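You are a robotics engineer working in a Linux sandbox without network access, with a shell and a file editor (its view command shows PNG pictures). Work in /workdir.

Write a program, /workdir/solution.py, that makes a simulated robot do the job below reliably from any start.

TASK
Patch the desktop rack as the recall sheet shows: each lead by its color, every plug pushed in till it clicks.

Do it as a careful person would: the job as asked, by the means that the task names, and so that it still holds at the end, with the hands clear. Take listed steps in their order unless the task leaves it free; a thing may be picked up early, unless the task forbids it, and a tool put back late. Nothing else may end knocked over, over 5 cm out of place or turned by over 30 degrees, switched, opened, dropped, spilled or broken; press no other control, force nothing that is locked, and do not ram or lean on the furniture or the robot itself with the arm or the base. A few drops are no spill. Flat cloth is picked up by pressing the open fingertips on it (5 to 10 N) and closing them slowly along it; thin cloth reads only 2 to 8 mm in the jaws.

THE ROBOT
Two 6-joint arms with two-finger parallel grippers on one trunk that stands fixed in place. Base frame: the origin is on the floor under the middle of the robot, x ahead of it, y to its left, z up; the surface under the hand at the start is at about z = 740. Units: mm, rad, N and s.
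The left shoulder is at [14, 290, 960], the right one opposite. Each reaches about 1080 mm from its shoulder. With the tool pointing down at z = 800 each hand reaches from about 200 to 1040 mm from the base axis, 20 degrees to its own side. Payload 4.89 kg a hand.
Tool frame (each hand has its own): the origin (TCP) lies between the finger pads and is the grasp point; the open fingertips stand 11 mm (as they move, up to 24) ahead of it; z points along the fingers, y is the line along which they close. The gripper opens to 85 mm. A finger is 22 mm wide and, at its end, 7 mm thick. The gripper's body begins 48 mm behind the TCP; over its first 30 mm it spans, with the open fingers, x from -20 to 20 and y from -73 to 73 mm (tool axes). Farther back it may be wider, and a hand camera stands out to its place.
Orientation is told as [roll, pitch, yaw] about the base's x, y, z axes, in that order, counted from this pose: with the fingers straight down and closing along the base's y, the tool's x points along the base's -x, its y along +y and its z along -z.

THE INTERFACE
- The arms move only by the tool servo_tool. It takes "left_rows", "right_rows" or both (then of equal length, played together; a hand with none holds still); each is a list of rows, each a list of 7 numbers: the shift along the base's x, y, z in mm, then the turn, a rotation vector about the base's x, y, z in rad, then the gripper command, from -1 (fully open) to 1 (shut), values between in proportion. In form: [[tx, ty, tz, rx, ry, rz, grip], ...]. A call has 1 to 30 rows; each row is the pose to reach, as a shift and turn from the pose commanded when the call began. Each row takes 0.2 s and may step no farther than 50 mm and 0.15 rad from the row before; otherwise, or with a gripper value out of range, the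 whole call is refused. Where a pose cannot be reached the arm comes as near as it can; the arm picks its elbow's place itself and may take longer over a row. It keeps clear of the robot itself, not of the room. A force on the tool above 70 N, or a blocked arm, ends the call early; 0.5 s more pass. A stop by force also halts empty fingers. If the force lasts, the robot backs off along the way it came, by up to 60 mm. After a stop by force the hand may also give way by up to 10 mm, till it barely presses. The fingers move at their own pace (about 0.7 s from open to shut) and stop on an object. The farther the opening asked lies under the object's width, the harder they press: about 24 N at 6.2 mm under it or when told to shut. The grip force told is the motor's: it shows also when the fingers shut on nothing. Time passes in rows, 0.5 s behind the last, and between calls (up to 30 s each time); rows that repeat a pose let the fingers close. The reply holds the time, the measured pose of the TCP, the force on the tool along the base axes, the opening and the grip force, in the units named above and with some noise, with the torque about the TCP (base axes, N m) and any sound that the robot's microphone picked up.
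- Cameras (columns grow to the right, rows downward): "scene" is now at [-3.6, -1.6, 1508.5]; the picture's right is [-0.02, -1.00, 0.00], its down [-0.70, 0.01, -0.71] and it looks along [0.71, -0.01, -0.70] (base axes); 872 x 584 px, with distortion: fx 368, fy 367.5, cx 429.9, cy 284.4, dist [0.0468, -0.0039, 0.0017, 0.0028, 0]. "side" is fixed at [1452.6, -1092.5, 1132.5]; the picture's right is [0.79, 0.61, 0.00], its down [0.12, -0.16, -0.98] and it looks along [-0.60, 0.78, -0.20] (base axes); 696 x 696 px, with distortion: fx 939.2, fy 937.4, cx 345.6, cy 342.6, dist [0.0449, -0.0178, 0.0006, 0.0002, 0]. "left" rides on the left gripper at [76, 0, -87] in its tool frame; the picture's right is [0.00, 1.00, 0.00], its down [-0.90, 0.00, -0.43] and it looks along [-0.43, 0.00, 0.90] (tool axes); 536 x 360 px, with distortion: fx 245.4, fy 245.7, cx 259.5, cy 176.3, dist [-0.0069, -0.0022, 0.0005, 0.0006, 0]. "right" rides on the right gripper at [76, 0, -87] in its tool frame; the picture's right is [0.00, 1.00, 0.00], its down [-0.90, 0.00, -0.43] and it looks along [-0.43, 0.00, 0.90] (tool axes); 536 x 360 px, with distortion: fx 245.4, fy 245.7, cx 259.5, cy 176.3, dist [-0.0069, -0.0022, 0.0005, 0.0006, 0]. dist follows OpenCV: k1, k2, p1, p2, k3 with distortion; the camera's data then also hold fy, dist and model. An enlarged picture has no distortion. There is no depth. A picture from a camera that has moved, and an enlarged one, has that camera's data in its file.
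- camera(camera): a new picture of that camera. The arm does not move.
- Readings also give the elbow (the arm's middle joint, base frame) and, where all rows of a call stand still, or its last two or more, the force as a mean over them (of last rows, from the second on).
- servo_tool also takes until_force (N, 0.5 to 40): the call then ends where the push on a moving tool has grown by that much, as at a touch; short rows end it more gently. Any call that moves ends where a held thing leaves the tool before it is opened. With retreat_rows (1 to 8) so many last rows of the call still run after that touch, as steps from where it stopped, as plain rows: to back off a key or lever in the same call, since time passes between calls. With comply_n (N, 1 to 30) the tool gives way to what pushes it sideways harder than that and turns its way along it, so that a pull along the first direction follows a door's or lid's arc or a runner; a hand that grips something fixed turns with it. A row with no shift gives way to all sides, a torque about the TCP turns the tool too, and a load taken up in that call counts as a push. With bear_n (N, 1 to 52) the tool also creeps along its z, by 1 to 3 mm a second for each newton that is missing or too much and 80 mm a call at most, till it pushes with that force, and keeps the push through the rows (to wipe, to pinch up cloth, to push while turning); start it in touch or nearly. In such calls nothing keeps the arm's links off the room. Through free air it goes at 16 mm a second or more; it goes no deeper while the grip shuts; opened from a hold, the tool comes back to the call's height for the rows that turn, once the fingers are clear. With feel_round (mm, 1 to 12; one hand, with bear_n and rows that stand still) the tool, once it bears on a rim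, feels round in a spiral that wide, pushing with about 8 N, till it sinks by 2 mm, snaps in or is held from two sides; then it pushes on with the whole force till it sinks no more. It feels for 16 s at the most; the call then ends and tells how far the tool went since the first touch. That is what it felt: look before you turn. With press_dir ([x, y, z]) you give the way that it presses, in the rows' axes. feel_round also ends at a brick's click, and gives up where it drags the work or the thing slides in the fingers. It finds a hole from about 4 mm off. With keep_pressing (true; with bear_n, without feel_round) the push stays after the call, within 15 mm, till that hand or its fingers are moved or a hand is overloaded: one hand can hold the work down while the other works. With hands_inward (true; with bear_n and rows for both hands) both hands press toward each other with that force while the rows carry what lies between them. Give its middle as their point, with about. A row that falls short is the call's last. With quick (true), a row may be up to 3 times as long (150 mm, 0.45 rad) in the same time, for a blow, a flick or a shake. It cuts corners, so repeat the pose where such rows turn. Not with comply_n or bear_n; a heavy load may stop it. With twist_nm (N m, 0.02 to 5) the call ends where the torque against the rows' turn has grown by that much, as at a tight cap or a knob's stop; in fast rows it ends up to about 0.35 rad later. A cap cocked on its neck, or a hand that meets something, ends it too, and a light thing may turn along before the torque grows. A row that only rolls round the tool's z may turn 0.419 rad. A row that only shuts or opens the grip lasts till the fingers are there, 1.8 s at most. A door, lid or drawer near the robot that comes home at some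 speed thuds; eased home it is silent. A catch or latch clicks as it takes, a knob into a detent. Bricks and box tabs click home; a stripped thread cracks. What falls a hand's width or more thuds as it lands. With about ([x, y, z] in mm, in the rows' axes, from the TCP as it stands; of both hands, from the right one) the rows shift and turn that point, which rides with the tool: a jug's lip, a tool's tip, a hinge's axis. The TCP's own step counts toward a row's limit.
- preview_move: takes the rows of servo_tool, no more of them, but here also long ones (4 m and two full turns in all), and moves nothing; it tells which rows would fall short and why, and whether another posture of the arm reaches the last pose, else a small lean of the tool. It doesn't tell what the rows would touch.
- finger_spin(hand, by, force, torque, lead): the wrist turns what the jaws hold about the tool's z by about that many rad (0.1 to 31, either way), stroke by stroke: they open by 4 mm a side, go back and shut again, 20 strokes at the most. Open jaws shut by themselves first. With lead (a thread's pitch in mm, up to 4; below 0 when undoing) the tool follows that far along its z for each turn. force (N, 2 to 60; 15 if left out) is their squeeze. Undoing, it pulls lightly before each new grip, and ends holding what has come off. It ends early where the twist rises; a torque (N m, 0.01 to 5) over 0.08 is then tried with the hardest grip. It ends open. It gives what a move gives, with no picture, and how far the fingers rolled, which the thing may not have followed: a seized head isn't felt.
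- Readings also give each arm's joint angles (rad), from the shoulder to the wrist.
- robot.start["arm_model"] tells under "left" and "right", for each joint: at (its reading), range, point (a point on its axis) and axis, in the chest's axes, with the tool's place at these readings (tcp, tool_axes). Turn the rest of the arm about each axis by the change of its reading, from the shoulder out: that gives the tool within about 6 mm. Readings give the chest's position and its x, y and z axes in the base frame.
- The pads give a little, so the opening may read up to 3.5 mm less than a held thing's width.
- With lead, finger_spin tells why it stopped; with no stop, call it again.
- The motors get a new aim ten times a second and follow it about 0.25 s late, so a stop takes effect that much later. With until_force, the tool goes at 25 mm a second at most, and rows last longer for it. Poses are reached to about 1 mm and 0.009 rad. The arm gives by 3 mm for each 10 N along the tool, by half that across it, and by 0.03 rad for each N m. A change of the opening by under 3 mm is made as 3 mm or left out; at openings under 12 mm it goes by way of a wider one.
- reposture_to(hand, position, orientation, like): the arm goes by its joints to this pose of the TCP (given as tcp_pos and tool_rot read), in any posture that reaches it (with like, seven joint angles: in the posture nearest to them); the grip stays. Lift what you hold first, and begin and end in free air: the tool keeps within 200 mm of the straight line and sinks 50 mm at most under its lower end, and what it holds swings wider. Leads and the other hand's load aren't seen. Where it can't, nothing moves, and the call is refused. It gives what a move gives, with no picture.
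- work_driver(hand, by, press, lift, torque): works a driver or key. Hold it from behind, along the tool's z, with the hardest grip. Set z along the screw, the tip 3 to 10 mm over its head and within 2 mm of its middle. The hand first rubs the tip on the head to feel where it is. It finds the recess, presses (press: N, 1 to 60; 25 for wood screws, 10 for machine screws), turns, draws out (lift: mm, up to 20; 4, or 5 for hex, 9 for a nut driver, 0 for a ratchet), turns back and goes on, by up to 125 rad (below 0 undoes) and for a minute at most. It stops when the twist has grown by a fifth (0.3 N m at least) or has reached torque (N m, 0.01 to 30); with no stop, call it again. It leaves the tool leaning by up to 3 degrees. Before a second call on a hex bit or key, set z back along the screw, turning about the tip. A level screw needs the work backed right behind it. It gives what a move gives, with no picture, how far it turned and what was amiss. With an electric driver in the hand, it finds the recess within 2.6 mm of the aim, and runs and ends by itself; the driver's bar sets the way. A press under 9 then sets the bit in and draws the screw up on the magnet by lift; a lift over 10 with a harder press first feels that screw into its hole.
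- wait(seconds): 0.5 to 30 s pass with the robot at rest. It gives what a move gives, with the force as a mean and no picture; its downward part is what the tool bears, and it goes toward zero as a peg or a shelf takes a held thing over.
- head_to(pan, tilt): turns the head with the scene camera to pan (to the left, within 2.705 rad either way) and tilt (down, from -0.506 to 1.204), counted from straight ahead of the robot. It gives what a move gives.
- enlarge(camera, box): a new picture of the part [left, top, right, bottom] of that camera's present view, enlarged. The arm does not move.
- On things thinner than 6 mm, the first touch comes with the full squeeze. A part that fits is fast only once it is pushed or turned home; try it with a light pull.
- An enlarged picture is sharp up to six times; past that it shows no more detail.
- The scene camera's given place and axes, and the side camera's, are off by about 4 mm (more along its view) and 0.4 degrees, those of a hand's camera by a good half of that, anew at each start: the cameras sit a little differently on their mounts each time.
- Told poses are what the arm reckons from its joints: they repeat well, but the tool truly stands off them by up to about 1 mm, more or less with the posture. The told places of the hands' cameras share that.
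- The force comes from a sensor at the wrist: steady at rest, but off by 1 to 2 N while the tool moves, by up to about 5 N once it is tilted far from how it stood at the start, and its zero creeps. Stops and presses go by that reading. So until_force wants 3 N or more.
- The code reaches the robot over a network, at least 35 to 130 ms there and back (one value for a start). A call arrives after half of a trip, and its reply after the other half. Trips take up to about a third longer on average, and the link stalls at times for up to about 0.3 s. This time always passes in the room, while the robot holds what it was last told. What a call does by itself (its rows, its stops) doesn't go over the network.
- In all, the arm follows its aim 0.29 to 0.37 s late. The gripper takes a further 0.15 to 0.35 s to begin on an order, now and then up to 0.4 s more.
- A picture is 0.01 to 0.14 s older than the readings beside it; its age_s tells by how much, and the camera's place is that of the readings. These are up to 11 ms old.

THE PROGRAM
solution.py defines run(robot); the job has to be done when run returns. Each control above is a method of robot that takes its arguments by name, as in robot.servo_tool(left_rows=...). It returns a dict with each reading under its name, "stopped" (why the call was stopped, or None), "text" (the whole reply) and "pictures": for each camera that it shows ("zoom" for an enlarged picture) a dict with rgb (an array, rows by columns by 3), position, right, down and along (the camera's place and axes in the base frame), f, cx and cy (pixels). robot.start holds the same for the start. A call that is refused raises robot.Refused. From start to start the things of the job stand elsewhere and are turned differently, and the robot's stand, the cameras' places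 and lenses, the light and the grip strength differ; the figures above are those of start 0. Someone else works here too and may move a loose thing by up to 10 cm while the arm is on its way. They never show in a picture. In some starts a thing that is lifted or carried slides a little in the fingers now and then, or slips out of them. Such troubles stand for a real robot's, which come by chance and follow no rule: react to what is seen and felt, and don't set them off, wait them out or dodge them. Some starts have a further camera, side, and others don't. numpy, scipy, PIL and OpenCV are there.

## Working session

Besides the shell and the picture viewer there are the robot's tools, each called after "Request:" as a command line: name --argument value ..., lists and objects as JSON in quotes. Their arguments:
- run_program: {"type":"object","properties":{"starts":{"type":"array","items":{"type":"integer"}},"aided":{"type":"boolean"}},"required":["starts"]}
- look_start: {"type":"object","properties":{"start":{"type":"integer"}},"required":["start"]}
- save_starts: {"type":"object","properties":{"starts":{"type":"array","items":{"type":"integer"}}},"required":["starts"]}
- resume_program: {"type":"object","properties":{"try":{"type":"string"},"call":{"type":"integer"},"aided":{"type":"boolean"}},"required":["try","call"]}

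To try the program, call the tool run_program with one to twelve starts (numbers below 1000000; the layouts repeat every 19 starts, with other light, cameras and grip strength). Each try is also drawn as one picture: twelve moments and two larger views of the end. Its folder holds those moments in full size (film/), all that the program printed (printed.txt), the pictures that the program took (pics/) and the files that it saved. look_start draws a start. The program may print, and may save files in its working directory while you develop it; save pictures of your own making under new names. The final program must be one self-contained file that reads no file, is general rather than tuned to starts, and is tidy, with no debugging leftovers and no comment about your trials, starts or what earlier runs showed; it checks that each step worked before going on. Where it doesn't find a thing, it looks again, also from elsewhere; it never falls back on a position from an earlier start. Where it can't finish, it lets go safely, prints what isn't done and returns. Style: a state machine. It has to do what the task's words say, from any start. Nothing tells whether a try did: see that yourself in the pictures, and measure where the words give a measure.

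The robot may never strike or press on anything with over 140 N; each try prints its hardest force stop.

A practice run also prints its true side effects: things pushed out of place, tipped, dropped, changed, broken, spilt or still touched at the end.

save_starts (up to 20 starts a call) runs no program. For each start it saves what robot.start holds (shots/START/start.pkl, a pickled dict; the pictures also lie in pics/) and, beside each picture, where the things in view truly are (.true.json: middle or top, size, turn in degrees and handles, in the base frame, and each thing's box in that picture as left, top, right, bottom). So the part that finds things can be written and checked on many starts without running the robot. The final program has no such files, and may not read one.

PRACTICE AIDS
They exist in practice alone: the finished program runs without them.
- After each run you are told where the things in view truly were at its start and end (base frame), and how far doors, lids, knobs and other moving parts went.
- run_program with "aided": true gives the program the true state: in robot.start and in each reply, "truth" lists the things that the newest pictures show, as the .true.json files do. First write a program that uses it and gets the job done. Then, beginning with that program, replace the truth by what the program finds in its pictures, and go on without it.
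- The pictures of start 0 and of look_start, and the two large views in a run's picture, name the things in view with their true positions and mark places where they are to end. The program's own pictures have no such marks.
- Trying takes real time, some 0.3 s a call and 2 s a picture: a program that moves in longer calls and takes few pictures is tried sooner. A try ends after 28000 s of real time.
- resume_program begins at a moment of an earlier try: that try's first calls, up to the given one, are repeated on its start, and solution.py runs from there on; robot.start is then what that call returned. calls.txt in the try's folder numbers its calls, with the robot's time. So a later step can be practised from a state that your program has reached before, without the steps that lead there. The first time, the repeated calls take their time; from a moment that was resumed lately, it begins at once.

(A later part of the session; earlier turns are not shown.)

```bash
cd /workdir; cat src/a_geometry.py src/d_hand.py
```

```text
"""Patch a desktop rack as its recall sheet shows.

Lengths are in mm, angles in rad and forces in N, all in the robot's base frame.
"""
import itertools
from dataclasses import dataclass, field
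from enum import Enum, auto
from functools import lru_cache

import cv2
import numpy as np
from scipy import ndimage
from scipy.optimize import least_squares
from scipy.spatial import cKDTree
from scipy.spatial.transform import Rotation

# ---------------------------------------------------------------- shapes of the things

DESK_Z = 740.0

# Rack frame: origin under its middle, x out of the jack face, y along the row of jacks.
RACK_FRONT, RACK_END, RACK_TOP, KNOB_TOP = 55.0, 180.0, 81.0, 93.0
JACK_HEIGHT = 44.0
JACK_Y = -157.5 + 35.0 * np.arange(10)

# Plug frame: origin where the pin leaves the barrel, the axis runs back toward the cable.
PIN, PIN_R = 29.6, 3.1
BARREL, BARREL_R = 32.7, 6.2
PLUG_REAR = 41.5

# Sheet frame: origin under the lower edge of its face, x the way it faces, y along the edge.
SHEET_HALF, SHEET_LENGTH, SHEET_SLOPE = 210.0, 306.0, np.radians(60.0)

HANDS = ("left", "right")
SIDE = {"left": 1.0, "right": -1.0}
OTHER = {"left": "right", "right": "left"}
X, Y, Z = np.eye(3)
DOWN = np.diag([-1.0, 1.0, -1.0])


# ---------------------------------------------------------------- geometry

def unit(v):
    v = np.asarray(v, float)
    return v / np.linalg.norm(v, axis=-1, keepdims=True)


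def turn(vector):
    return Rotation.from_rotvec(vector).as_matrix()


def turn_between(start, end):
    return Rotation.from_matrix(end @ start.T).as_rotvec()


@dataclass
class Pose:
    """A rigid frame: its origin p and its axes as the columns of R."""
    p: np.ndarray
    R: np.ndarray

    def to_world(self, points):
        return np.asarray(points, float) @ self.R.T + self.p

    def to_local(self, points):
        return (np.asarray(points, float) - self.p) @ self.R

    def carrying(self, other):
        return Pose(self.to_world(other.p), self.R @ other.R)

    def shifted(self, shift):
        return Pose(self.p + shift, self.R)

    def toward(self, other, part):
        return Pose(self.p + part * (other.p - self.p), turn(part * turn_between(self.R, other.R)) @ self.R)


@dataclass
class Plug:
    """A plug's origin and the direction from its tip to its cable."""
    p: np.ndarray
    axis: np.ndarray

    def at(self, along):
        return self.p + np.multiply.outer(along, self.axis)

    def out_of(self, frame):
        return Plug(frame.to_world(self.p), frame.R @ self.axis)

    def into(self, frame):
        return Plug(frame.to_local(self.p), frame.R.T @ self.axis)

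    def frame(self, up=Z):
        """Axes like those of a hand that reaches down to the plug, the camera over the tip."""
        z = -unit(up - (up @ self.axis) * self.axis)
        return Pose(self.p, np.column_stack([-self.axis, np.cross(z, -self.axis), z]))


def upright(x, y, z, yaw):
    return Pose(np.array([x, y, z], float), turn(yaw * Z))


def holding_pose(plug, held, roll):
    """The tool pose that brings a plug lying at `held` in the tool to `plug`, rolled about its axis."""
    target = turn(roll * plug.axis) @ plug.frame().R
    R = target @ held.frame(-Z).R.T
    return Pose(plug.p - R @ held.p, R)


def box_distance(points, centre, half):
    d = np.abs(points - centre) - half
    return np.linalg.norm(np.maximum(d, 0), axis=-1) + np.minimum(d.max(axis=-1), 0)


def segment_distance(points, a, b):
    t = np.clip((points - a) @ (b - a) / ((b - a) @ (b - a)), 0, 1)
    return np.linalg.norm(points - a - t[..., None] * (b - a), axis=-1)


# ---------------------------------------------------------------- the robot's shape and reach

FINGER_HALF, FINGER_THICK = 11.0, 7.0


def knuckle(width):
    """(y, z) of the joint that carries a finger, in the tool frame."""
    y = width / 2 + 7.7
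    return np.array([y, -77.5 + np.sqrt(57.5 ** 2 - (y - 13.2) ** 2)])


def fingertip_z(width):
    return knuckle(width)[1] + 44.4


@lru_cache(maxsize=None)
def gripper_parts(width):
    """Points on the skin of each convex part of the gripper, in the tool frame; the camera comes last."""
    joint = knuckle(width)
    outer = joint + [18.0, -6.5]
    swing = np.radians(33.3) - np.arcsin((joint[0] - 13.2) / 57.5)
    crank = np.array([30.6, -83.5]) + 31.7 * np.array([np.cos(swing), np.sin(swing)])
    root = np.array([13.2, -77.5])
    pad, back = width / 2 + 3.5, width / 2 + 10.5
    bars = [((pad, joint[1] + 10), (pad, joint[1] + 40.9), 3.5, FINGER_HALF, FINGER_HALF),
            ((back, joint[1]), (back, joint[1] + 34), 3.5, 7.5, 7.5),
            (joint, (joint + root) / 2, 6.5, 14.0, 19.5), ((joint + root) / 2, root, 6.5, 19.5, 19.5),
            (joint, outer, 6.5, 13.5, 13.5), (outer, crank, 6.5, 13.5, 13.5),
            (crank, (30.6, -83.5), 7.0, 13.5, 13.5)]
    parts = []
    for (a, b, r, half_a, half_b), side in itertools.product(bars, (-1, 1)):
        a, b = np.array([half_a, *a]), np.array([half_b, *b])
        spine = np.linspace(a, b, int(np.linalg.norm(b - a) / 5) + 2)
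        rim = [(1, 1), (1, -1), (-1, 1), (-1, -1)] if r < 5 else [(1, 0), (-1, 0), (0, 1), (0, -1)]
        parts.append(np.vstack([(spine + [0, r * dy, r * dz]) * [face, side, 1]
                                for dy, dz in rim for face in (-1, 1)]))
    ring = np.linspace(0, 2 * np.pi, 16, endpoint=False)
    body = np.array([(np.interp(-z, [50, 102], [17, 39]) * np.cos(a),
                      np.interp(-z, [50, 85, 102], [22, 43, 39]) * np.sin(a), z)
                     for z in np.arange(-50.0, -205.0, -13.0) for a in ring])
    lattice = np.array(list(itertools.product((-1, 0, 1), repeat=3)), float)
    housing = lattice * [13, 16, 19] + [-50, 0, -103]
    camera = (14 * lattice) @ turn(-0.445 * Y).T + [83, 0, -101]
    return parts + [body[:64], np.vstack([body[64:], housing, camera])]


@lru_cache(maxsize=None)
def gripper_points(width):
    return np.vstack(gripper_parts(width))


class Kinematics:
    """Where an arm's links lie for a tool pose, in the elbow-up posture that it starts in."""
    SPARE_REACH, MAX_TWIST = 8.0, 2.95

    def __init__(self, start, hand):
        model = start["arm_model"][hand]
        chest = Pose(np.array(start["chest position"]), np.array(start["chest axes"]).T)
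        base, shoulder, _, elbow, wrist, bend, flange = chest.to_world(model["point"])
        across = chest.R @ unit(model["axis"][1])
        tool_z = chest.R @ unit(model["axis"][6])
        centre = flange + ((bend - flange) @ tool_z) * tool_z
        self.base = np.array([*base[:2], shoulder[2]])
        self.offsets = [(point - base) @ across for point in (shoulder, elbow, bend)]
        self.upper = np.linalg.norm(np.cross(elbow - shoulder, across))
        self.fore = np.linalg.norm(np.cross(wrist - elbow, across))
        self.neck = np.linalg.norm(centre - bend)
        self.tool = np.linalg.norm(chest.to_world(model["tcp"]) - centre)

    def posture(self, pose):
        """Reach to spare, the last joint's angle and the links as spheres (centres, radii)."""
        upper_side, fore_side, wrist_side = self.offsets
        z = pose.R[:, 2]
        centre = pose.p - self.tool * z
        v = centre - self.base
        heading = np.arctan2(v[1], v[0]) - np.arcsin(np.clip(wrist_side / np.hypot(v[0], v[1]), -1, 1))
        ahead = np.array([np.cos(heading), np.sin(heading), 0])
        across = np.array([-ahead[1], ahead[0], 0])
        neck = unit(np.cross(z, across))
        bend = centre - self.neck * neck
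        out, up = (bend - self.base) @ ahead, bend[2] - self.base[2]
        span = np.hypot(out, up)
        rise = np.arctan2(up, out) + np.arccos(np.clip(
            (self.upper ** 2 + span ** 2 - self.fore ** 2) / (2 * self.upper * span), -1, 1))
        elbow = self.base + self.upper * (np.cos(rise) * ahead + np.sin(rise) * Z)
        wrist = bend + (fore_side - wrist_side) * across
        inward = np.sign(wrist_side) * across
        links = [(self.base + upper_side * across, elbow + upper_side * across, 55),
                 (elbow + upper_side * across + 20 * inward, elbow, 62),
                 (elbow + fore_side * across, wrist, 42), (wrist - 20 * inward, bend, 45),
                 (bend - 20 * neck, centre, 45), (centre - 20 * z, centre + 60 * z, 45)]
        t = np.linspace(0, 1, 14)[:, None]
        spheres = np.vstack([a + t * (b - a) for a, b, _ in links])
        radii = np.repeat([r for _, _, r in links], len(t))
        twist = np.arctan2(np.cross(neck, pose.R[:, 0]) @ z, -neck @ pose.R[:, 0])
        return self.upper + self.fore - span, twist, spheres, radii


@dataclass
class Desk:
    """What is known of the things on the desk."""
    rack: Pose = None
    sheet: Pose = None
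    seated: dict = field(default_factory=dict)

    def jack(self, index, gap=0.0):
        """A plug that stands `gap` short of home in that jack."""
        return Plug(self.rack.to_world([RACK_FRONT + gap, JACK_Y[index], JACK_HEIGHT]), self.rack.R[:, 0])

    def rack_corners(self):
        return self.rack.to_world(list(itertools.product((-56, 54), (-RACK_END, RACK_END), (0, RACK_TOP))))

    def rack_distance(self, points):
        local = self.rack.to_local(points)
        return np.minimum(box_distance(local, [0, 0, RACK_TOP / 2], [RACK_FRONT, RACK_END, RACK_TOP / 2]),
                          box_distance(local, [-7, 0, RACK_TOP], [8, 166, KNOB_TOP - RACK_TOP]))

    def sheet_distance(self, points):
        local = self.sheet.to_local(points)
        board = box_distance(local @ turn(SHEET_SLOPE * Y),
                             [-SHEET_LENGTH / 2, 0, -3], [SHEET_LENGTH / 2, SHEET_HALF, 3])
        return np.minimum(board, box_distance(local, [-140, 0, 80], [55, 180, 80]))

    def seated_distance(self, points):
        plugs = [self.jack(index) for index in self.seated]
        return min((segment_distance(points, plug.p, plug.at(BARREL)).min() - BARREL_R for plug in plugs),
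                   default=np.inf)
# ---------------------------------------------------------------- one hand

class Setback(Exception):
    """A step did not work out; the job goes on from looking again."""


class Link:
    """The robot and its latest readings."""

    def __init__(self, robot):
        self.robot = robot
        self.readings = dict(robot.start)

    def call(self, control, **arguments):
        reply = getattr(self.robot, control)(**arguments)
        self.readings.update(reply)
        return reply


class Hand:
    """An arm with its gripper and its camera."""

    def __init__(self, link, name):
        self.link, self.name, self.side = link, name, SIDE[name]
        self.arm = Kinematics(link.robot.start, name)
        self.opening = 85.0
        self.held = None
        self.camera_error = np.zeros(3)
        self.calibrated = False
        self.lens = Picture(link.robot.start["pictures"][name])
        self.mount = Pose(self.pose.to_local(self.lens.camera.p), self.pose.R.T @ self.lens.camera.R)

    @property
    def pose(self):
        turned = Rotation.from_euler("xyz", self.link.readings[f"{self.name}_tool_rot"]).as_matrix()
        return Pose(np.array(self.link.readings[f"{self.name}_tcp_pos"], float), turned @ DOWN)

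    @property
    def width(self):
        return self.link.readings[f"{self.name}_width"]

    @property
    def force(self):
        return np.array(self.link.readings[f"{self.name}_contact_force"], float)

    def play(self, poses, **options):
        """One call through poses that are counted from where the tool stands."""
        start, grip = self.pose, float(np.clip(1 - self.opening / 42.5, -1, 1))
        rows = [[*map(float, pose.p - start.p), *map(float, turn_between(start.R, pose.R)), grip] for pose in poses]
        return self.link.call("servo_tool", **{f"{self.name}_rows": rows}, **options)

    def follow(self, corners, step=30.0, **options):
        """Move through the corners; returns why the move was stopped, or None."""
        poses = list(path_through([self.pose, *corners], step, 0.12))
        while poses:
            start = self.pose
            count = 1
            while (count < min(len(poses), 30)
                   and np.linalg.norm(turn_between(start.R, poses[count].R)) < 2.4):
                count += 1
            lead_in = list(path_through([start, poses[0]], 45.0, 0.14))[:-1]
            count = max(1, min(count, 30 - len(lead_in)))
            stopped = self.play((lead_in + poses[:count])[:30], **options)["stopped"]
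            if stopped:
                return stopped
            poses = poses[count:]
        return None

    def settle(self, target, point=np.zeros(3), within=0.35, tries=4):
        """Correct the pose until the tool's `point` stands where it would at the target."""
        for _ in range(tries):
            miss = target.to_world(point) - self.pose.to_world(point)
            slant = np.linalg.norm(turn_between(self.pose.R, target.R))
            if np.linalg.norm(miss) < within and slant < 0.015:
                return
            self.follow([target if slant >= 0.015 else self.pose.shifted(miss)], step=10.0)

    def shift(self, by, step=10.0, **options):
        return self.follow([self.pose.shifted(by)], step, **options)

    def rest(self):
        """The force on the tool once it stands still."""
        self.play([self.pose] * 2)
        return self.force

    def ease(self, free):
        """Give way until the force is nearly that of the free tool."""
        push = self.pose.R.T @ (self.rest() - free)
        self.shift(self.pose.R @ (push * [0.25, 0.2, 0.3]))

    def open_to(self, opening):
        if opening != self.opening:
            self.opening = opening
            self.play([self.pose] * 4)

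    def look(self, points=None, bare=False):
        """A picture from this hand's camera, enlarged round the points if any are given.

        Unless it is wanted bare, what the gripper hides is left out."""
        if points is None:
            data = self.link.call("camera", camera=self.name)["pictures"][self.name]
        else:
            box = self.view_from(self.pose).box_round(points)
            data = self.link.call("enlarge", camera=self.name, box=box)["pictures"]["zoom"]
        picture = Picture(data, self.pose.R @ self.camera_error)
        if not bare:
            self.cover_in(picture)
        return picture

    def cover_in(self, picture):
        for part in gripper_parts(round(self.width))[:-1]:
            picture.cover(self.pose.to_world(part))

    def calibrate(self):
        """Find how the camera sits on its mount from where it sees the open fingers."""
        outline = finger_outline(85.0).out_of(self.pose)
        picture, tool = self.look(outline.points, bare=True), self.pose
        fits = [fit_outline([picture], lambda error, eye: outline.out_of(Pose(-tool.R @ error, np.eye(3))),
                            [3, 3, 3], (4, 2, 1, 0.5, 0.3), np.array(start, float))
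                for start in ((0, 0, 0), (3, 0, -3), (-3, 0, 3), (3, 0, 3), (-3, 0, -3))]
        error, share = max(fits, key=lambda fit: fit[1])
        D('calibrate', self.name, error, share)  #D
        if share > 0.6:
            self.camera_error, self.calibrated = self.camera_error + error, True

    def view_from(self, pose):
        """The camera as it would stand with the tool at that pose."""
        self.lens.camera = Pose(pose.to_world(self.mount.p + self.camera_error), pose.R @ self.mount.R)
        return self.lens

    def skin(self, width=None):
        """Points on the gripper and on the plug that it holds, in the tool frame."""
        points = gripper_points(round(self.width if width is None else width))
        if self.held is None:
            return points
        spine = self.held.at(np.arange(-PIN, PLUG_REAR, 6.0))
        return np.vstack([points, spine + PIN_R * Z])


def path_through(corners, step, turn_step):
    for a, b in zip(corners, corners[1:]):
        count = int(np.ceil(max(np.linalg.norm(b.p - a.p) / step,
                                np.linalg.norm(turn_between(a.R, b.R)) / turn_step, 1)))
        for k in range(1, count + 1):
            yield a.toward(b, k / count)


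# ---------------------------------------------------------------- ways through the room

def room_at(hand, desk, pose, skin):
    """How much room the hand and its arm have at a pose; below 0 where it is out of reach."""
    reach, twist, spheres, radii = hand.arm.posture(pose)
    if reach < hand.arm.SPARE_REACH / 2 or abs(twist) > hand.arm.MAX_TWIST + 0.05:
        return -100.0
    points = pose.to_world(skin)
    return min(desk.rack_distance(points).min(), desk.seated_distance(points), points[:, 2].min() - DESK_Z,
               desk.sheet_distance(points).min() - 8, (desk.sheet_distance(spheres) - radii).min() - 4)


def within_reach(hand, pose):
    """The pose, leant outward as far as it takes to reach it."""
    outward = unit((pose.p - hand.arm.base) * [1, 1, 0])
    for lean in np.arange(0, 0.85, 0.04):
        leant = Pose(pose.p, turn(lean * np.cross(outward, Z)) @ pose.R)
        if hand.arm.posture(leant)[0] > hand.arm.SPARE_REACH + 4:
            return leant
    return pose


def room_along(hand, desk, corners, skin, enough):
    """The least room along a way, counted up to `enough`."""
    least, last = enough, hand.arm.posture(corners[0])[1]
    for pose in path_through(corners, 12.0, 0.1):
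        twist = hand.arm.posture(pose)[1]
        if abs(twist - last) > 1.0:
            return -100.0
        last = twist
        least = min(least, room_at(hand, desk, pose, skin))
        if least < 0:
            break
    return least


def find_way(hand, desk, start, goal, margin=12.0):
    """Corners of a clear way to the goal: straight if that will do, else over the things."""
    skin = hand.skin()
    enough = max(1.0, min(margin, room_at(hand, desk, start, skin) - 1, room_at(hand, desk, goal, skin) - 1))
    ways = [[goal]]
    for height in (0, 835, 870, 930, 1000, 1070, 1130):
        height = max(height, start.p[2], goal.p[2])
        up, over = (within_reach(hand, Pose(np.array([*pose.p[:2], height]), pose.R)) for pose in (start, goal))
        level = within_reach(hand, Pose((up.p + over.p) / 2, DOWN))
        elbows = [within_reach(hand, Pose(np.array([a.p[0], b.p[1], height]), up.toward(over, 0.5).R))
                  for a, b in ((up, over), (over, up))]
        ways += [[up, over, goal], [up, level, over, goal]] + [[up, corner, over, goal] for corner in elbows]
    rooms = []
    for way in ways:
        rooms.append(room_along(hand, desk, [start, *way], skin, enough))
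        if rooms[-1] >= enough:
            return way
    if max(rooms) < min(enough, 4.0):
        raise Setback("no clear way for the arm")
    return ways[int(np.argmax(rooms))]


def travel(hand, desk, goal, step=30.0, **options):
    if hand.follow(find_way(hand, desk, hand.pose, goal), step, **options):
        raise Setback(f"the {hand.name} hand was stopped on its way")
    if np.linalg.norm(hand.pose.p - goal.p) > 8:
        raise Setback(f"the {hand.name} hand did not get where it should")
```

```bash
cd /workdir; cat src/f_plan.py; cat debug.py
```

```text
# ---------------------------------------------------------------- choosing grips

READY_GAP = 34.5
LOOK_HEIGHT = 56.0
CLEARANCE = 7.5
PIN_GRIP = -15.0


@dataclass
class Grip:
    """How a hand takes a plug: where it comes to lie in the tool, and the hand's roll about it."""
    hand: Hand
    held: Plug
    roll: float
    cost: float

    @property
    def thickness(self):
        return 2 * (PIN_R if self.held.p @ self.held.axis > 0 else BARREL_R)

    @property
    def opening(self):
        return round(self.thickness + CLEARANCE)

    def pose(self, plug):
        return holding_pose(plug, self.held, self.roll)

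    def away(self, plug):
        """The way by which the hand comes and leaves, square to the plug."""
        back = -self.pose(plug).R[:, 2]
        return unit(back - (back @ plug.axis) * plug.axis)


def held_at(along, tilt, depth, flipped=False):
    """A plug gripped `along` its axis and `depth` above the fingertips; the hand tilts toward its tip."""
    axis = turn(tilt * Y) @ -X
    if flipped:
        axis = axis * [-1, 1, 1]
    return Plug((fingertip_z(2 * BARREL_R) - depth) * Z - along * axis, axis)


def strain(hand, desk, pose, width):
    """0 for a pose with room and reach to spare, more as they get scarce, infinite without them."""
    reach, twist, spheres, radii = hand.arm.posture(pose)
    shares = [(reach - hand.arm.SPARE_REACH) / 25, (hand.arm.MAX_TWIST - abs(twist)) / 0.2]
    if min(shares) >= 0:
        points = pose.to_world(gripper_points(round(width)))
        shares += [(desk.rack_distance(points).min() - 1) / 5, (desk.seated_distance(points) - 1) / 4,
                   (desk.sheet_distance(points).min() - 10) / 20,
                   ((desk.sheet_distance(spheres) - radii).min() - 8) / 25]
    return np.inf if min(shares) < 0 else 2 * sum(max(0.0, 1 - share) ** 2 for share in shares)


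def cheapest(options):
    return min((option for option in options if option and option.cost < np.inf),
               key=lambda option: option.cost, default=None)


def insertion(hand, desk, held, jack, last_gap=0.0):
    """The best roll for pushing a plug held like this into the jack, or None."""
    def rolled(roll):
        ready, home = (holding_pose(desk.jack(jack, gap), held, roll) for gap in (READY_GAP, last_gap))
        cost = (roll / 0.45) ** 2 + strain(hand, desk, ready, 13)
        return Grip(hand, held, roll, cost if cost == np.inf else cost + strain(hand, desk, home, 20))

    return cheapest(rolled(-hand.side * roll) for roll in np.radians([0, 8, 15, 21, 27, 33, 39]))


def pick_up(hand, desk, plug, along, tilt, flipped=False):
    """The best roll for taking a lying plug at that place and tilt, or None."""
    def rolled(roll):
        depth = BARREL_R - 0.5 - 9 * abs(np.sin(tilt)) - 15 * abs(np.sin(roll))
        grip = Grip(hand, held_at(along, tilt, depth, flipped), roll, 0.0)
        grip.cost = (tilt / 0.25) ** 2 + (roll / 0.14) ** 2 + strain(hand, desk, grip.pose(plug), grip.opening)
        return grip

    return cheapest(rolled(roll) for roll in np.radians([0, 5, -5, 9, -9, 12, -12, 15, -15, 18, -18]))


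BARREL_GRIPS = list(itertools.product((22.0, 25.0, 28.0, 31.0), np.radians([0, 5, 9, 13, 16])))


def rear_cost(along):
    return ((along - 22) / 9) ** 2


def direct_grip(hand, desk, plug, jack):
    """The best grip with which this hand both takes the plug and pushes it in, or None."""
    options = []
    for along, tilt in BARREL_GRIPS:
        push = insertion(hand, desk, held_at(along, tilt, 4.5), jack)
        grip = push and pick_up(hand, desk, plug, along, tilt)
        if grip:
            grip.cost += push.cost + rear_cost(along)
            options.append(grip)
    return cheapest(options)


def taking_over(hand, desk, jack):
    """The best grip for pushing into the jack, for a hand that is handed the plug, or None."""
    options = []
    for along, tilt in BARREL_GRIPS:
        push = insertion(hand, desk, held_at(along, tilt, 6.5), jack)
        if push:
            push.cost += rear_cost(along) + (tilt / 0.3) ** 2
            options.append(push)
    return cheapest(options)


@dataclass
class Meeting:
    """Where one hand, holding the pin, hands the plug to the other."""
    plug: Plug
    giver: Grip
    taker: Grip
    cost: float


def meeting(giver, taker, desk, jack):
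    """The best place in front of the rack for a hand-over between these grips, or None."""
    options = []
    for y, gap, roll in itertools.product(np.arange(-180.0, 181.0, 30), (40.0, 25.0), np.radians([40, 52])):
        plug = Plug(desk.rack.to_world([RACK_FRONT + gap, y, JACK_HEIGHT + 70]), desk.rack.R[:, 0])
        grips = [Grip(grip.hand, grip.held, -grip.hand.side * roll, 0.0) for grip in (giver, taker)]
        cost = sum(strain(grip.hand, desk, grip.pose(plug), 26) for grip in grips)
        options.append(Meeting(plug, *grips, cost + ((y - JACK_Y[jack]) / 200) ** 2 + (40 - gap) / 40 + roll / 4))
    return cheapest(options)


@dataclass
class Plan:
    """The first grip on a lying plug, and the other hand's grip if it is to be handed over."""
    first: Grip
    second: Grip
    cost: float


def plan_for(hands, desk, plug, jack):
    """The best way to bring a lying plug into its jack, or None."""
    options = []
    for hand in hands.values():
        grip = direct_grip(hand, desk, plug, jack)
        options.append(grip and Plan(grip, None, grip.cost))
    if cheapest(options) is None or cheapest(options).cost > 4:
        for hand in hands.values():
            first = cheapest(pick_up(hand, desk, plug, PIN_GRIP, tilt) for tilt in np.radians([0, 6, 12, 17]))
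            second = first and taking_over(hands[OTHER[hand.name]], desk, jack)
            place = second and meeting(first, second, desk, jack)
            options.append(place and Plan(first, second, first.cost + second.cost + place.cost + 3))
    return cheapest(options)


def any_grip(hands, desk, plug):
    """The best grip for merely moving a lying plug, or None."""
    return cheapest(pick_up(hand, desk, plug, along, tilt, flipped) for hand, along, tilt, flipped in itertools.product(
        hands.values(), (16.0, 28.0, PIN_GRIP), np.radians([0, 10, -10, 20, -20]), (False, True)))


def resting_place(hands, hand, desk, jack):
    """Where to lay the held plug down so that it can be taken well, or None."""
    now = hand.held.out_of(hand.pose)
    here, heading = desk.rack.to_local(now.p), np.arctan2(now.axis[1], now.axis[0])
    options = []
    for x, y, yaw in itertools.product((-20, 40, 100, 130), np.arange(-340.0, 341.0, 40),
                                       np.radians([0, 45, -45, 90, -90])):
        plug = Plug(desk.rack.to_world([x, y, LYING_Z - DESK_Z]), turn(yaw * Z) @ X)
        way = np.hypot(x - here[0], y - here[1])
        if way < 220 and desk.rack_distance(plug.at(np.array([-PIN, 20]))).min() > 15:
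            outward = max(0, abs(y - JACK_Y[jack]) - abs(here[1] - JACK_Y[jack]))
            cost = way / 100 + outward / 30 + abs(yaw) + abs(np.sin((yaw - heading) / 2))
            options.append((cost + strain(hand, desk, holding_pose(plug, hand.held, 0.0), 22), plug))
    for cost, plug in sorted(options, key=lambda option: option[0])[:12]:
        if cost < np.inf and plan_for(hands, desk, plug, jack):
            return plug
    return None
import pickle, sys, traceback
np.set_printoptions(suppress=True, precision=1, linewidth=200)
LOG=[]; CUR={'calls':0,'pics':0}
def D(*a):
    print(f"[{CUR['calls']} t{CUR.get('time',0):.0f} p{len(LOG)-1}]",*[round(float(x),2) if isinstance(x,(float,np.floating)) else x for x in a])
def PL(p): return f"<{p.p} yaw {np.degrees(np.arctan2(p.axis[1],p.axis[0])):.1f} pitch {np.degrees(np.arcsin(p.axis[2])):.1f}>"
def HL(h): return f"<d {-h.p@h.axis+ (h.axis[2]*fingertip_z(12)):.1f} y {h.p[1]:.2f} depth {fingertip_z(12)-(h.p[2]-h.p[0]/h.axis[0]*h.axis[2]):.1f} tilt {np.degrees(np.arcsin(h.axis[2])):.1f} yaw {np.degrees(h.axis[1]):.1f}>"
def RK(r): return f"<{r.p} {np.degrees(np.arctan2(r.R[1,0],r.R[0,0])):.2f}>"
_call=Link.call
def call(self,control,**a):
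    r=_call(self,control,**a); CUR['calls']+=1; CUR['time']=r.get('time',0)
    if control in('camera','enlarge'):
        n=a['camera']; d=dict(r['pictures']['zoom' if control=='enlarge' else n]); rgb=d.pop('rgb')
        d['jpg']=cv2.imencode('.jpg',np.ascontiguousarray(rgb[...,2::-1]),[1,95])[1]
        f=sys._getframe(2)
        e=dict(tag=f.f_code.co_name,data=d,hand=n,call=CUR['calls'],truth=r.get('truth'))
        if n in HANDS: e.update(p=np.array(r.get(n+'_tcp_pos',self.readings[n+'_tcp_pos'])),R=Rotation.from_euler('xyz',self.readings[n+'_tool_rot']).as_matrix()@DOWN,width=self.readings[n+'_width'])
        LOG.append(e)
    else:
        extra=[l for l in r['text'].split('\n') if not l.startswith(('left_','right_','time','chest','head'))]
        if r.get('stopped') or extra: D('  reply:',r.get('stopped'),'|',' '.join(extra)[:200])
    return r
Link.call=call
_run=run
def run(robot):
    try: _run(robot)
    except Exception: traceback.print_exc(file=sys.stdout)
    finally: pickle.dump(LOG,open('log.pkl','wb'))
```

```bash
cd /workdir; grep -v "joints allow" runs/011_start0/printed.txt | grep -v "ready miss" | grep -v " spot " | grep -v "track" | grep -v "==" | grep -v "down stopped" | cut -c1-130 | sed -n '70,260p'
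```

```text
[368 t596 p27] put down <[817.4 -29.  751.8] yaw 0.0 pitch 0.0>
[375 t0 p28] rack <[717.8 -44.1 741.1] -2.34> 0.65 0.85
[377 t0 p29] plan <[821.3 -48.9 747.7] yaw 44.1 pitch -0.9> ('right', '<d 22.0 y 0.00 depth 5.7 tilt 0.0 yaw 0.0>', 0) 0.0
[380 t0 p30] plan <[821.4 -49.9 748. ] yaw 45.6 pitch 2.2> ('right', '<d 22.0 y 0.00 depth 5.7 tilt 0.0 yaw 0.0>', 0) 0.0
[386 t640 p30] down None [-0.4  0.  -2. ] [-0.6 -0.1 -0.1]
[387 t642 p30] closed 12.4 23.8
[391 t0 p32] held <d 21.0 y 0.45 depth 6.5 tilt -4.8 yaw 0.1> was <d 21.6 y -0.00 depth 7.7 tilt -0.0 yaw 0.0> 0.8
[391 t0 p32] insertion roll 0.0 0.0
[399 t660 p32] probe (0, 0) depth 2.45 F [ 1.   0.  -1.9] miss [-7.   0.3 -0.1]
[407 t671 p32] probe (0, 1.5) depth 1.74 F [ 0.2  0.6 -2.1] miss [-6.4  0.6 -0.8]
[415 t682 p32] probe (0, -1.5) depth 8.15 F [ 0.1  0.  -0.5] miss [-13.1   0.6   0.4]
[418 t686 p32] push 26.42 gap -0.54 F [14.3 -0.3 -0.5] True room 31.05
[425 t0 p33] plan <[ 689.2 -342.6  751.4] yaw -2.4 pitch -0.7> ('right', '<d 22.0 y 0.00 depth 5.7 tilt 0.0 yaw 0.0>', 0) 0.0
[428 t0 p34] plan <[ 688.9 -342.5  752.1] yaw -2.7 pitch -2.0> ('right', '<d 22.0 y 0.00 depth 5.7 tilt 0.0 yaw 0.0>', 0) 0.0
[437 t720 p34] closed 12.9 23.5
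[442 t0 p36] held <d 22.4 y 0.52 depth 5.7 tilt -1.8 yaw 0.1> was <d 22.4 y -0.00 depth 6.1 tilt -0.0 yaw 0.0> 0.78
[442 t0 p36] insertion roll 0.0 0.06
[448 t746 p36] probe (0, 0) depth 8.1 F [0.8 0.  0.2] miss [-13.    0.7   0. ]
[451 t751 p36] push 26.5 gap 0.0 F [14.  -2.7 -1. ] False room 30.08
[452 t752 p36] push 3.5 gap -3.16 F [14.3 -5.1 -3.2] False room 30.08
[453 t754 p36] push 3.5 gap -7.13 F [14.3 -6.9 -2.8] False room 30.08
[458 t0 p37] gap 1 None
[462 t0 p39] gap 1 None
[465 t0 p41] gap 1 None
[468 t0 p43] gap 1 3.25
[474 t781 p43] closed 12.9 23.9
[475 t783 p43] push 8.25 gap -0.09 F [13.6 -3.6  0.6] False room 10.35
[476 t785 p43] push 3.5 gap -4.1 F [12.  -4.8 -0.5] False room 10.35
[477 t787 p43] push 3.5 gap -6.49 F [14.4 -7.4 -0.7] False room 10.35
[482 t0 p44] gap 1 None
[486 t0 p46] gap 1 None
[489 t0 p48] gap 1 None
[492 t0 p50] gap 1 None
[494 t0 p51] plan <[ 766.3 -149.3  751.3] yaw -11.4 pitch 2.7> ('right', '<d 22.0 y 0.00 depth 5.7 tilt 0.0 yaw 0.0>', 0) 0.18
PICK: the yellow plug is not where it was seen
[500 t0 p53] rack <[704.5 -44.9 741.1] -6.94> 0.62 0.81
[502 t0 p54] plan <[ 758.7 -324.1  751.7] yaw 31.1 pitch 1.2> ('right', '<d 22.0 y 0.00 depth 5.7 tilt 0.0 yaw 0.0>', 0) 0.0
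[505 t0 p55] plan <[ 758.1 -325.7  751.8] yaw 29.7 pitch -1.5> ('right', '<d 22.0 y 0.00 depth 5.7 tilt 0.0 yaw 0.0>', 0) 0.0
[513 t848 p55] closed 12.9 23.5
[517 t0 p57] held <d 21.3 y 0.82 depth 4.8 tilt -1.8 yaw 0.1> was <d 21.6 y 0.00 depth 5.8 tilt 0.1 yaw -0.0> 0.76
[517 t0 p57] insertion roll 0.0 0.09
INSERT: the lead or the hand is caught
[518 t863 p57] put down <[ 785.4 -195.7  750.8] yaw 0.0 pitch 0.0>
[525 t0 p58] rack <[704.4 -45.1 741.1] -7.00> 0.63 0.81
[531 t0 p61] plan <[ 768.5 -164.4  752.5] yaw -14.7 pitch 3.5> ('right', '<d 22.0 y 0.00 depth 5.7 tilt 0.0 yaw 0.0>', 0) 0.0
PICK: the yellow plug is not where it was seen
[537 t0 p63] rack <[704.6 -44.9 741.1] -6.99> 0.64 0.81
[541 t0 p65] plan <[ 797.6 -177.1  750.1] yaw 155.1 pitch 5.1> ('right', '<d 22.0 y 0.00 depth 5.7 tilt 0.0 yaw 0.0>', 0) 0.17
PICK: the yellow plug is not where it was seen
[549 t0 p67] rack <[704.6 -44.8 741.2] -6.97> 0.61 0.82
[555 t0 p70] plan <[ 768.3 -164.4  752.4] yaw -14.1 pitch 3.5> ('right', '<d 22.0 y 0.00 depth 5.7 tilt 0.0 yaw 0.0>', 0) 0.0
PICK: the yellow plug is not where it was seen
[561 t0 p72] rack <[704.3 -45.  741.2] -6.96> 0.64 0.8
[565 t0 p74] plan <[ 798.  -177.4  752.3] yaw 155.1 pitch 0.2> ('right', '<d 22.0 y 0.00 depth 5.7 tilt 0.0 yaw 0.0>', 0) 0.24
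PICK: the yellow plug is not where it was seen
[573 t0 p76] rack <[704.6 -44.8 741.2] -6.94> 0.61 0.81
[579 t0 p79] plan <[ 768.2 -163.9  752.1] yaw -15.3 pitch 4.7> ('right', '<d 22.0 y 0.00 depth 5.7 tilt 0.0 yaw 0.0>', 0) 0.0
PICK: the yellow plug is not where it was seen
[585 t0 p81] rack <[704.6 -44.8 741. ] -6.98> 0.62 0.82
[591 t0 p84] plan <[ 768.4 -164.2  752.3] yaw -14.3 pitch 3.3> ('right', '<d 22.0 y 0.00 depth 5.7 tilt 0.0 yaw 0.0>', 0) 0.0
PICK: the yellow plug is not where it was seen
[597 t0 p86] rack <[704.6 -45.2 741.1] -6.97> 0.63 0.83
[603 t0 p89] plan <[ 767.7 -169.4  750.9] yaw -4.8 pitch 3.9> ('right', '<d 22.0 y 0.00 depth 4.4 tilt 0.0 yaw 0.0>', -5) 0.39
PICK: the yellow plug is not where it was seen
[609 t0 p91] rack <[704.4 -45.  741.2] -6.95> 0.63 0.8
[615 t0 p94] plan <[ 768.7 -163.5  751.8] yaw -15.1 pitch 4.0> ('right', '<d 22.0 y 0.00 depth 5.7 tilt 0.0 yaw 0.0>', 0) 0.0
PICK: the yellow plug is not where it was seen
[621 t0 p96] rack <[704.3 -45.1 741.1] -6.99> 0.63 0.81
[625 t0 p98] plan <[ 797.8 -177.4  751.5] yaw 155.2 pitch 2.4> ('right', '<d 22.0 y 0.00 depth 5.7 tilt 0.0 yaw 0.0>', 0) 0.18
PICK: the yellow plug is not where it was seen
[633 t0 p100] rack <[704.5 -45.  741.2] -6.96> 0.63 0.82
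[636 t0 p101] plan <[692.1 303.4 751.8] yaw 0.9 pitch -1.6> ('left', '<d 22.0 y 0.00 depth 5.7 tilt 0.0 yaw 0.0>', 0) 0.0
[639 t0 p102] plan <[692.4 304.  752.1] yaw 0.1 pitch -1.4> ('left', '<d 22.0 y 0.00 depth 5.7 tilt 0.0 yaw 0.0>', 0) 0.0
[643 t1158 p102] down None [-0.3  0.  -1.2] [-1.3  0.2  2.8]
[644 t1161 p102] closed 12.9 24.0
[649 t0 p104] held <d 21.1 y 0.06 depth 5.9 tilt -1.0 yaw -0.1> was <d 22.2 y 0.00 depth 6.7 tilt 0.2 yaw -0.0> 0.83
[649 t0 p104] insertion roll -0.0 0.0
[653 t1187 p104] probe (0, 0) depth 3.52 F [-0.3  1.6 -0.6] miss [-8.4  1.  -0.2]
[659 t1195 p104] probe (0, 1.5) depth 1.53 F [0.8 0.2 0.5] miss [-6.4  0.6 -0.1]
[667 t1206 p104] probe (0, -1.5) depth 2.51 F [0.5 0.5 0.5] miss [-7.7  0.8  0.3]
[675 t1216 p104] probe (1.5, 0) depth 3.41 F [ 0.3 -2.4 -1.6] miss [-8.   0.3 -0.5]
[683 t1227 p104] probe (-1.5, 0) depth 2.08 F [-0.6  0.7  0.7] miss [-6.9  1.2 -0.7]
[691 t1237 p104] probe (0, 3) depth 0.43 F [ 0.4 -0.8  0. ] miss [-5.4 -0.   0.3]
[699 t1247 p104] probe (0, -3) depth 0.87 F [ 0.8 -0.5  0.1] miss [-5.6  0.8 -0.1]
[707 t1257 p104] probe (1.7, 1.7) depth 1.5 F [-0.3 -0.2 -1.1] miss [-6.4  0.3 -0.6]
[715 t1268 p104] probe (-1.7, 1.7) depth 0.98 F [ 0.5 -0.5  0.1] miss [-5.9  0.9  0.1]
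[723 t1278 p104] probe (1.7, -1.7) depth 2.43 F [ 1.6 -2.1  2.1] miss [-7.   0.8  0.6]
[731 t1288 p104] probe (-1.7, -1.7) depth 2.32 F [2.1 0.8 1.1] miss [-6.8  1.5  0.8]
[739 t1299 p104] probe (0, 4.5) depth 0.36 F [ 0.7  0.  -0.3] miss [-5.2  0.4  0.3]
[747 t1309 p104] probe (0, -4.5) depth 0.5 F [ 0.9  0.1 -0.2] miss [-5.4  0.8 -0.1]
INSERT: the plug does not enter jack 10
[748 t1310 p104] put down <[819.7  80.8 750.9] yaw 0.0 pitch 0.0>
[755 t0 p105] rack <[704.5 -45.1 741.2] -6.95> 0.63 0.82
[758 t0 p106] plan <[818.8  79.9 748. ] yaw -0.6 pitch -1.5> ('left', '<d 22.0 y 0.00 depth 5.7 tilt 0.0 yaw 0.0>', 0) 0.0
[761 t0 p107] plan <[818.9  79.9 746.8] yaw -0.5 pitch 0.5> ('left', '<d 22.0 y 0.00 depth 5.7 tilt 0.0 yaw 0.0>', 0) 0.0
[766 t1360 p107] down None [ 0.7 -0.4 -1.9] [-0.4  0.5  0.5]
[767 t1362 p107] closed 12.4 24.1
[771 t0 p109] held <d 21.0 y 0.15 depth 6.7 tilt -2.0 yaw 0.0> was <d 22.0 y 0.00 depth 7.5 tilt -0.6 yaw -0.0> 0.81
[771 t0 p109] insertion roll -0.0 0.02
[779 t1381 p109] probe (0, 0) depth 5.3 F [-0.3  0.8 -2. ] miss [-10.1   1.3  -0.3]
[787 t1392 p109] probe (0, 1.5) depth 5.15 F [ 0.1  0.6 -2.3] miss [-9.9  1.3 -1. ]
[793 t1401 p109] probe (0, -1.5) depth 1.93 F [-0.1  0.7  0.5] miss [-6.7  1.   0.7]
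[801 t1411 p109] probe (1.5, 0) depth 2.48 F [ 0.4 -0.6  0. ] miss [-7.2  0.8  0.4]
[806 t1419 p109] probe (-1.5, 0) depth 2.7 F [1.  2.3 0.1] miss [-7.1  1.5  0.3]
[814 t1429 p109] probe (0, 3) depth 1.81 F [ 1.  -0.3 -1.7] miss [-6.5  0.6 -0.8]
[819 t1436 p109] probe (0, -3) depth 0.62 F [0.4 0.  0.4] miss [-5.4  1.1  0.4]
[827 t1446 p109] probe (1.7, 1.7) depth 2.14 F [ 0.  -0.7  0.6] miss [-6.7  1.  -0.4]
[835 t1457 p109] probe (-1.7, 1.7) depth 1.63 F [ 1.   0.4 -0.6] miss [-6.3  1.3 -0.3]
[843 t1467 p109] probe (1.7, -1.7) depth 2.36 F [ 2.1 -0.7  1.9] miss [-6.9 -0.   1.1]
[850 t1476 p109] probe (-1.7, -1.7) depth 0.74 F [ 0.4 -0.1  1.4] miss [-5.6  0.6 -0.2]
[855 t1483 p109] probe (0, 4.5) depth 0.6 F [-0.2 -0.3  0.2] miss [-5.4  0.4  0.6]
[863 t1493 p109] probe (0, -4.5) depth 0.46 F [ 0.3 -0.2  0.5] miss [-5.3  0.3 -0.3]
INSERT: the plug does not enter jack 10
[864 t1494 p109] put down <[819.7  80.9 751. ] yaw 0.0 pitch 0.0>
[871 t0 p110] rack <[704.5 -44.9 741.1] -6.99> 0.63 0.81
[874 t0 p111] plan <[819.4  81.9 747.5] yaw -0.7 pitch -2.0> ('left', '<d 22.0 y 0.00 depth 5.7 tilt 0.0 yaw 0.0>', 0) 0.0
[877 t0 p112] plan <[819.3  81.5 747. ] yaw 0.1 pitch -0.0> ('left', '<d 22.0 y 0.00 depth 5.7 tilt 0.0 yaw 0.0>', 0) 0.0
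[885 t1549 p112] down None [-0.  -0.3 -1.8] [-1.  -0.1  1.6]
[886 t1551 p112] closed 12.4 24.1
[890 t0 p114] held <d 21.8 y 0.20 depth 6.2 tilt -1.4 yaw -0.1> was <d 22.2 y -0.00 depth 7.4 tilt -0.1 yaw 0.0> 0.78
[890 t0 p114] insertion roll -0.0 0.01
[898 t1570 p114] probe (0, 0) depth 4.9 F [ 0.2  0.  -1.9] miss [-9.5  1.6 -0.6]
[906 t1580 p114] probe (0, 1.5) depth 2.13 F [ 1.2 -0.3 -1.1] miss [-6.4  0.5 -0.1]
[914 t1591 p114] probe (0, -1.5) depth 2.78 F [ 0.2 -0.1 -0.1] miss [-7.5  1.5  0.4]
[922 t1601 p114] probe (1.5, 0) depth 2.8 F [ 1.  -2.   0.1] miss [-7.5  0.8 -0.6]
[930 t1612 p114] probe (-1.5, 0) depth 2.3 F [ 0.5 -0.1 -0.4] miss [-7.1  1.6  0.2]
[936 t1620 p114] probe (0, 3) depth 0.79 F [ 1.4 -0.7  0.2] miss [-5.7  0.4 -0.2]
[941 t1627 p114] probe (0, -3) depth 2.31 F [-0.6 -0.5  0. ] miss [-7.1  1.   1. ]
[949 t1637 p114] probe (1.7, 1.7) depth 0.92 F [-0.1 -0.2  0.7] miss [-5.8  0.9  0.1]
[957 t1647 p114] probe (-1.7, 1.7) depth 1.11 F [ 1.2  0.2 -0.3] miss [-5.9  1.3  0. ]
[965 t1658 p114] probe (1.7, -1.7) depth 2.54 F [0.1 0.1 0.6] miss [-7.4  0.5  0.6]
[973 t1668 p114] probe (-1.7, -1.7) depth 2.31 F [1.2 2.4 0.5] miss [-6.6  1.   0.7]
[981 t1678 p114] probe (0, 4.5) depth 0.67 F [ 0.9 -0.5  0.3] miss [-5.5  0.5 -0.5]
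[986 t1685 p114] probe (0, -4.5) depth 0.65 F [ 0.7  0.9 -0.1] miss [-5.6  0.6  0.2]
INSERT: the plug does not enter jack 10
[987 t1687 p114] put down <[819.7  80.9 750.9] yaw 0.0 pitch 0.0>
[994 t0 p115] rack <[704.2 -44.8 741.1] -6.91> 0.62 0.81
[997 t0 p116] plan <[819.2  80.6 747.8] yaw -0.1 pitch -1.5> ('left', '<d 22.0 y 0.00 depth 5.7 tilt 0.0 yaw 0.0>', 0) 0.0
[1000 t0 p117] plan <[819.4  80.6 746.7] yaw 0.2 pitch 0.2> ('left', '<d 22.0 y 0.00 depth 5.7 tilt 0.0 yaw 0.0>', 0) 0.0
[1004 t1734 p117] down None [ 0.2  0.3 -1.8] [-0.5  0.6  0.4]
[1005 t1736 p117] closed 12.4 23.7
[1009 t0 p119] held <d 21.6 y 0.27 depth 6.6 tilt -1.3 yaw 0.1> was <d 22.3 y -0.00 depth 7.4 tilt 0.1 yaw 0.0> 0.81
[1009 t0 p119] insertion roll -0.0 0.03
[1015 t1753 p119] probe (0, 0) depth 3.96 F [ 0.   0.4 -0.4] miss [-8.6  1.  -0.4]
[1023 t1763 p119] probe (0, 1.5) depth 2.38 F [ 0.   0.5 -1.1] miss [-6.9  1.3 -0.3]
[1031 t1774 p119] probe (0, -1.5) depth 2.05 F [ 0.1  0.  -0.2] miss [-6.8  1.2  0.4]
[1039 t1784 p119] probe (1.5, 0) depth 2.78 F [-1.1 -0.2 -0.4] miss [-7.6  0.5 -0.4]
[1047 t1795 p119] probe (-1.5, 0) depth 3.33 F [-0.5  3.1  0.3] miss [-7.6  1.6 -0.4]
[1055 t1805 p119] probe (0, 3) depth 1.59 F [ 1.7 -0.7 -2.1] miss [-6.1  1.1 -0.8]
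[1063 t1816 p119] probe (0, -3) depth 1.62 F [0.6 0.  2.8] miss [-6.5  0.9  1. ]
[1071 t1826 p119] probe (1.7, 1.7) depth 2.18 F [ 0.2 -0.2 -0.1] miss [-6.9  0.2 -0.8]
[1079 t1836 p119] probe (-1.7, 1.7) depth 0.48 F [ 0.3  0.3 -0.3] miss [-5.2  0.8  0.9]
[1084 t1843 p119] probe (1.7, -1.7) depth 1.46 F [-0.7 -0.9  0.2] miss [-6.2  0.9  0.4]
[1092 t1854 p119] probe (-1.7, -1.7) depth 1.37 F [-0.1 -0.1  0.6] miss [-6.1  1.3 -0.2]
[1097 t1861 p119] probe (0, 4.5) depth 0.5 F [ 0.5  0.  -0.5] miss [-5.4  0.5  0.4]
[1105 t1871 p119] probe (0, -4.5) depth 0.55 F [ 0.2 -0.2 -0.5] miss [-5.3  1.2  0.2]
INSERT: the plug does not enter jack 10
[1106 t1872 p119] put down <[819.6  81.  751. ] yaw 0.0 pitch 0.0>
[1113 t0 p120] rack <[704.2 -45.  741.2] -6.92> 0.63 0.82
[1116 t0 p121] plan <[818.8  81.2 747.9] yaw -0.2 pitch -1.6> ('left', '<d 22.0 y 0.00 depth 5.7 tilt 0.0 yaw 0.0>', 0) 0.0
[1119 t0 p122] plan <[819.2  80.9 746.3] yaw 0.1 pitch 0.6> ('left', '<d 22.0 y 0.00 depth 5.7 tilt 0.0 yaw 0.0>', 0) 0.0
[1127 t1925 p122] down None [-0.8 -0.1 -1.4] [0.1 0.1 1.7]
[1128 t1927 p122] closed 12.4 23.9
[1132 t0 p124] held <d 20.9 y 0.37 depth 6.6 tilt -1.6 yaw -0.1> was <d 21.5 y 0.00 depth 7.0 tilt -0.3 yaw -0.0> 0.78
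[1132 t0 p124] insertion roll -0.0 0.03
[1139 t1945 p124] probe (0, 0) depth 5.8 F [-0.4  0.2  0.7] miss [-10.7   1.3  -0.1]
[1142 t1949 p124] push 28.74 gap -1.9 F [10.6  2.3 -1.7] False room 30.56
[1143 t1951 p124] push 3.5 gap -4.51 F [12.3  3.3 -1.8] False room 30.56
[1144 t1953 p124] push 3.5 gap -7.58 F [12.6  5.8 -1.4] False room 30.56
[1149 t0 p125] gap 9 None
[1153 t0 p127] gap 9 None
[1156 t0 p129] gap 9 None
[1159 t0 p131] gap 9 None
[1161 t0 p132] plan <[775.5  92.3 753. ] yaw 1.3 pitch 6.0> ('left', '<d 27.8 y 0.00 depth 1.0 tilt -10.0 yaw 0.0>', -12) inf
PICK: the blue plug is not where it was seen
[1167 t0 p134] rack <[695.3 -43.3 741.1] -3.82> 0.63 0.8
[1170 t0 p135] plan <[789.1 261.3 752. ] yaw -38.5 pitch -0.3> ('left', '<d 22.0 y 0.00 depth 5.7 tilt 0.0 yaw 0.0>', 0) 0.0
[1173 t0 p136] plan <[790.3 262.9 752.1] yaw -39.0 pitch -0.6> ('left', '<d 22.0 y 0.00 depth 5.7 tilt 0.0 yaw 0.0>', 0) 0.0
[1178 t2018 p136] down None [ 0.3 -0.  -1.7] [-0.8 -0.4  2.5]
[1179 t2020 p136] closed 12.4 24.1
[1184 t0 p138] held <d 22.4 y 0.30 depth 6.0 tilt -0.8 yaw -0.1> was <d 22.3 y -0.00 depth 7.2 tilt 0.2 yaw 0.0> 0.82
[1184 t0 p138] insertion roll -0.0 0.02
[1189 t2047 p138] probe (0, 0) depth 1.54 F [ 0.6 -0.7  0.5] miss [-6.3  0.3  0.4]
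[1194 t2054 p138] probe (0, 1.5) depth 0.69 F [ 0.8 -0.2 -0.4] miss [-5.6  0.3 -0.7]
[1202 t2065 p138] probe (0, -1.5) depth 8.09 F [0.4 1.1 0.9] miss [-13.    0.9  -0.1]
[1205 t2069 p138] push 26.51 gap -0.62 F [13.7 -1.3 -0.2] True room 28.82
[1212 t0 p139] plan <[ 685.7 -418.4  751.1] yaw -3.8 pitch -2.8> ('right', '<d 22.0 y 0.00 depth 5.7 tilt 0.0 yaw 0.0>', 0) 0.0
[1215 t0 p140] plan <[ 685.2 -418.7  751.6] yaw -2.8 pitch -1.4> ('right', '<d 22.0 y 0.00 depth 5.7 tilt 0.0 yaw 0.0>', 0) 0.0
[1224 t2108 p140] closed 12.9 24.2
[1229 t0 p142] held <d 22.2 y 0.37 depth 5.2 tilt -1.7 yaw 0.1> was <d 22.2 y -0.00 depth 6.0 tilt -0.1 yaw 0.0> 0.78
[1229 t0 p142] insertion roll 0.0 0.0
```

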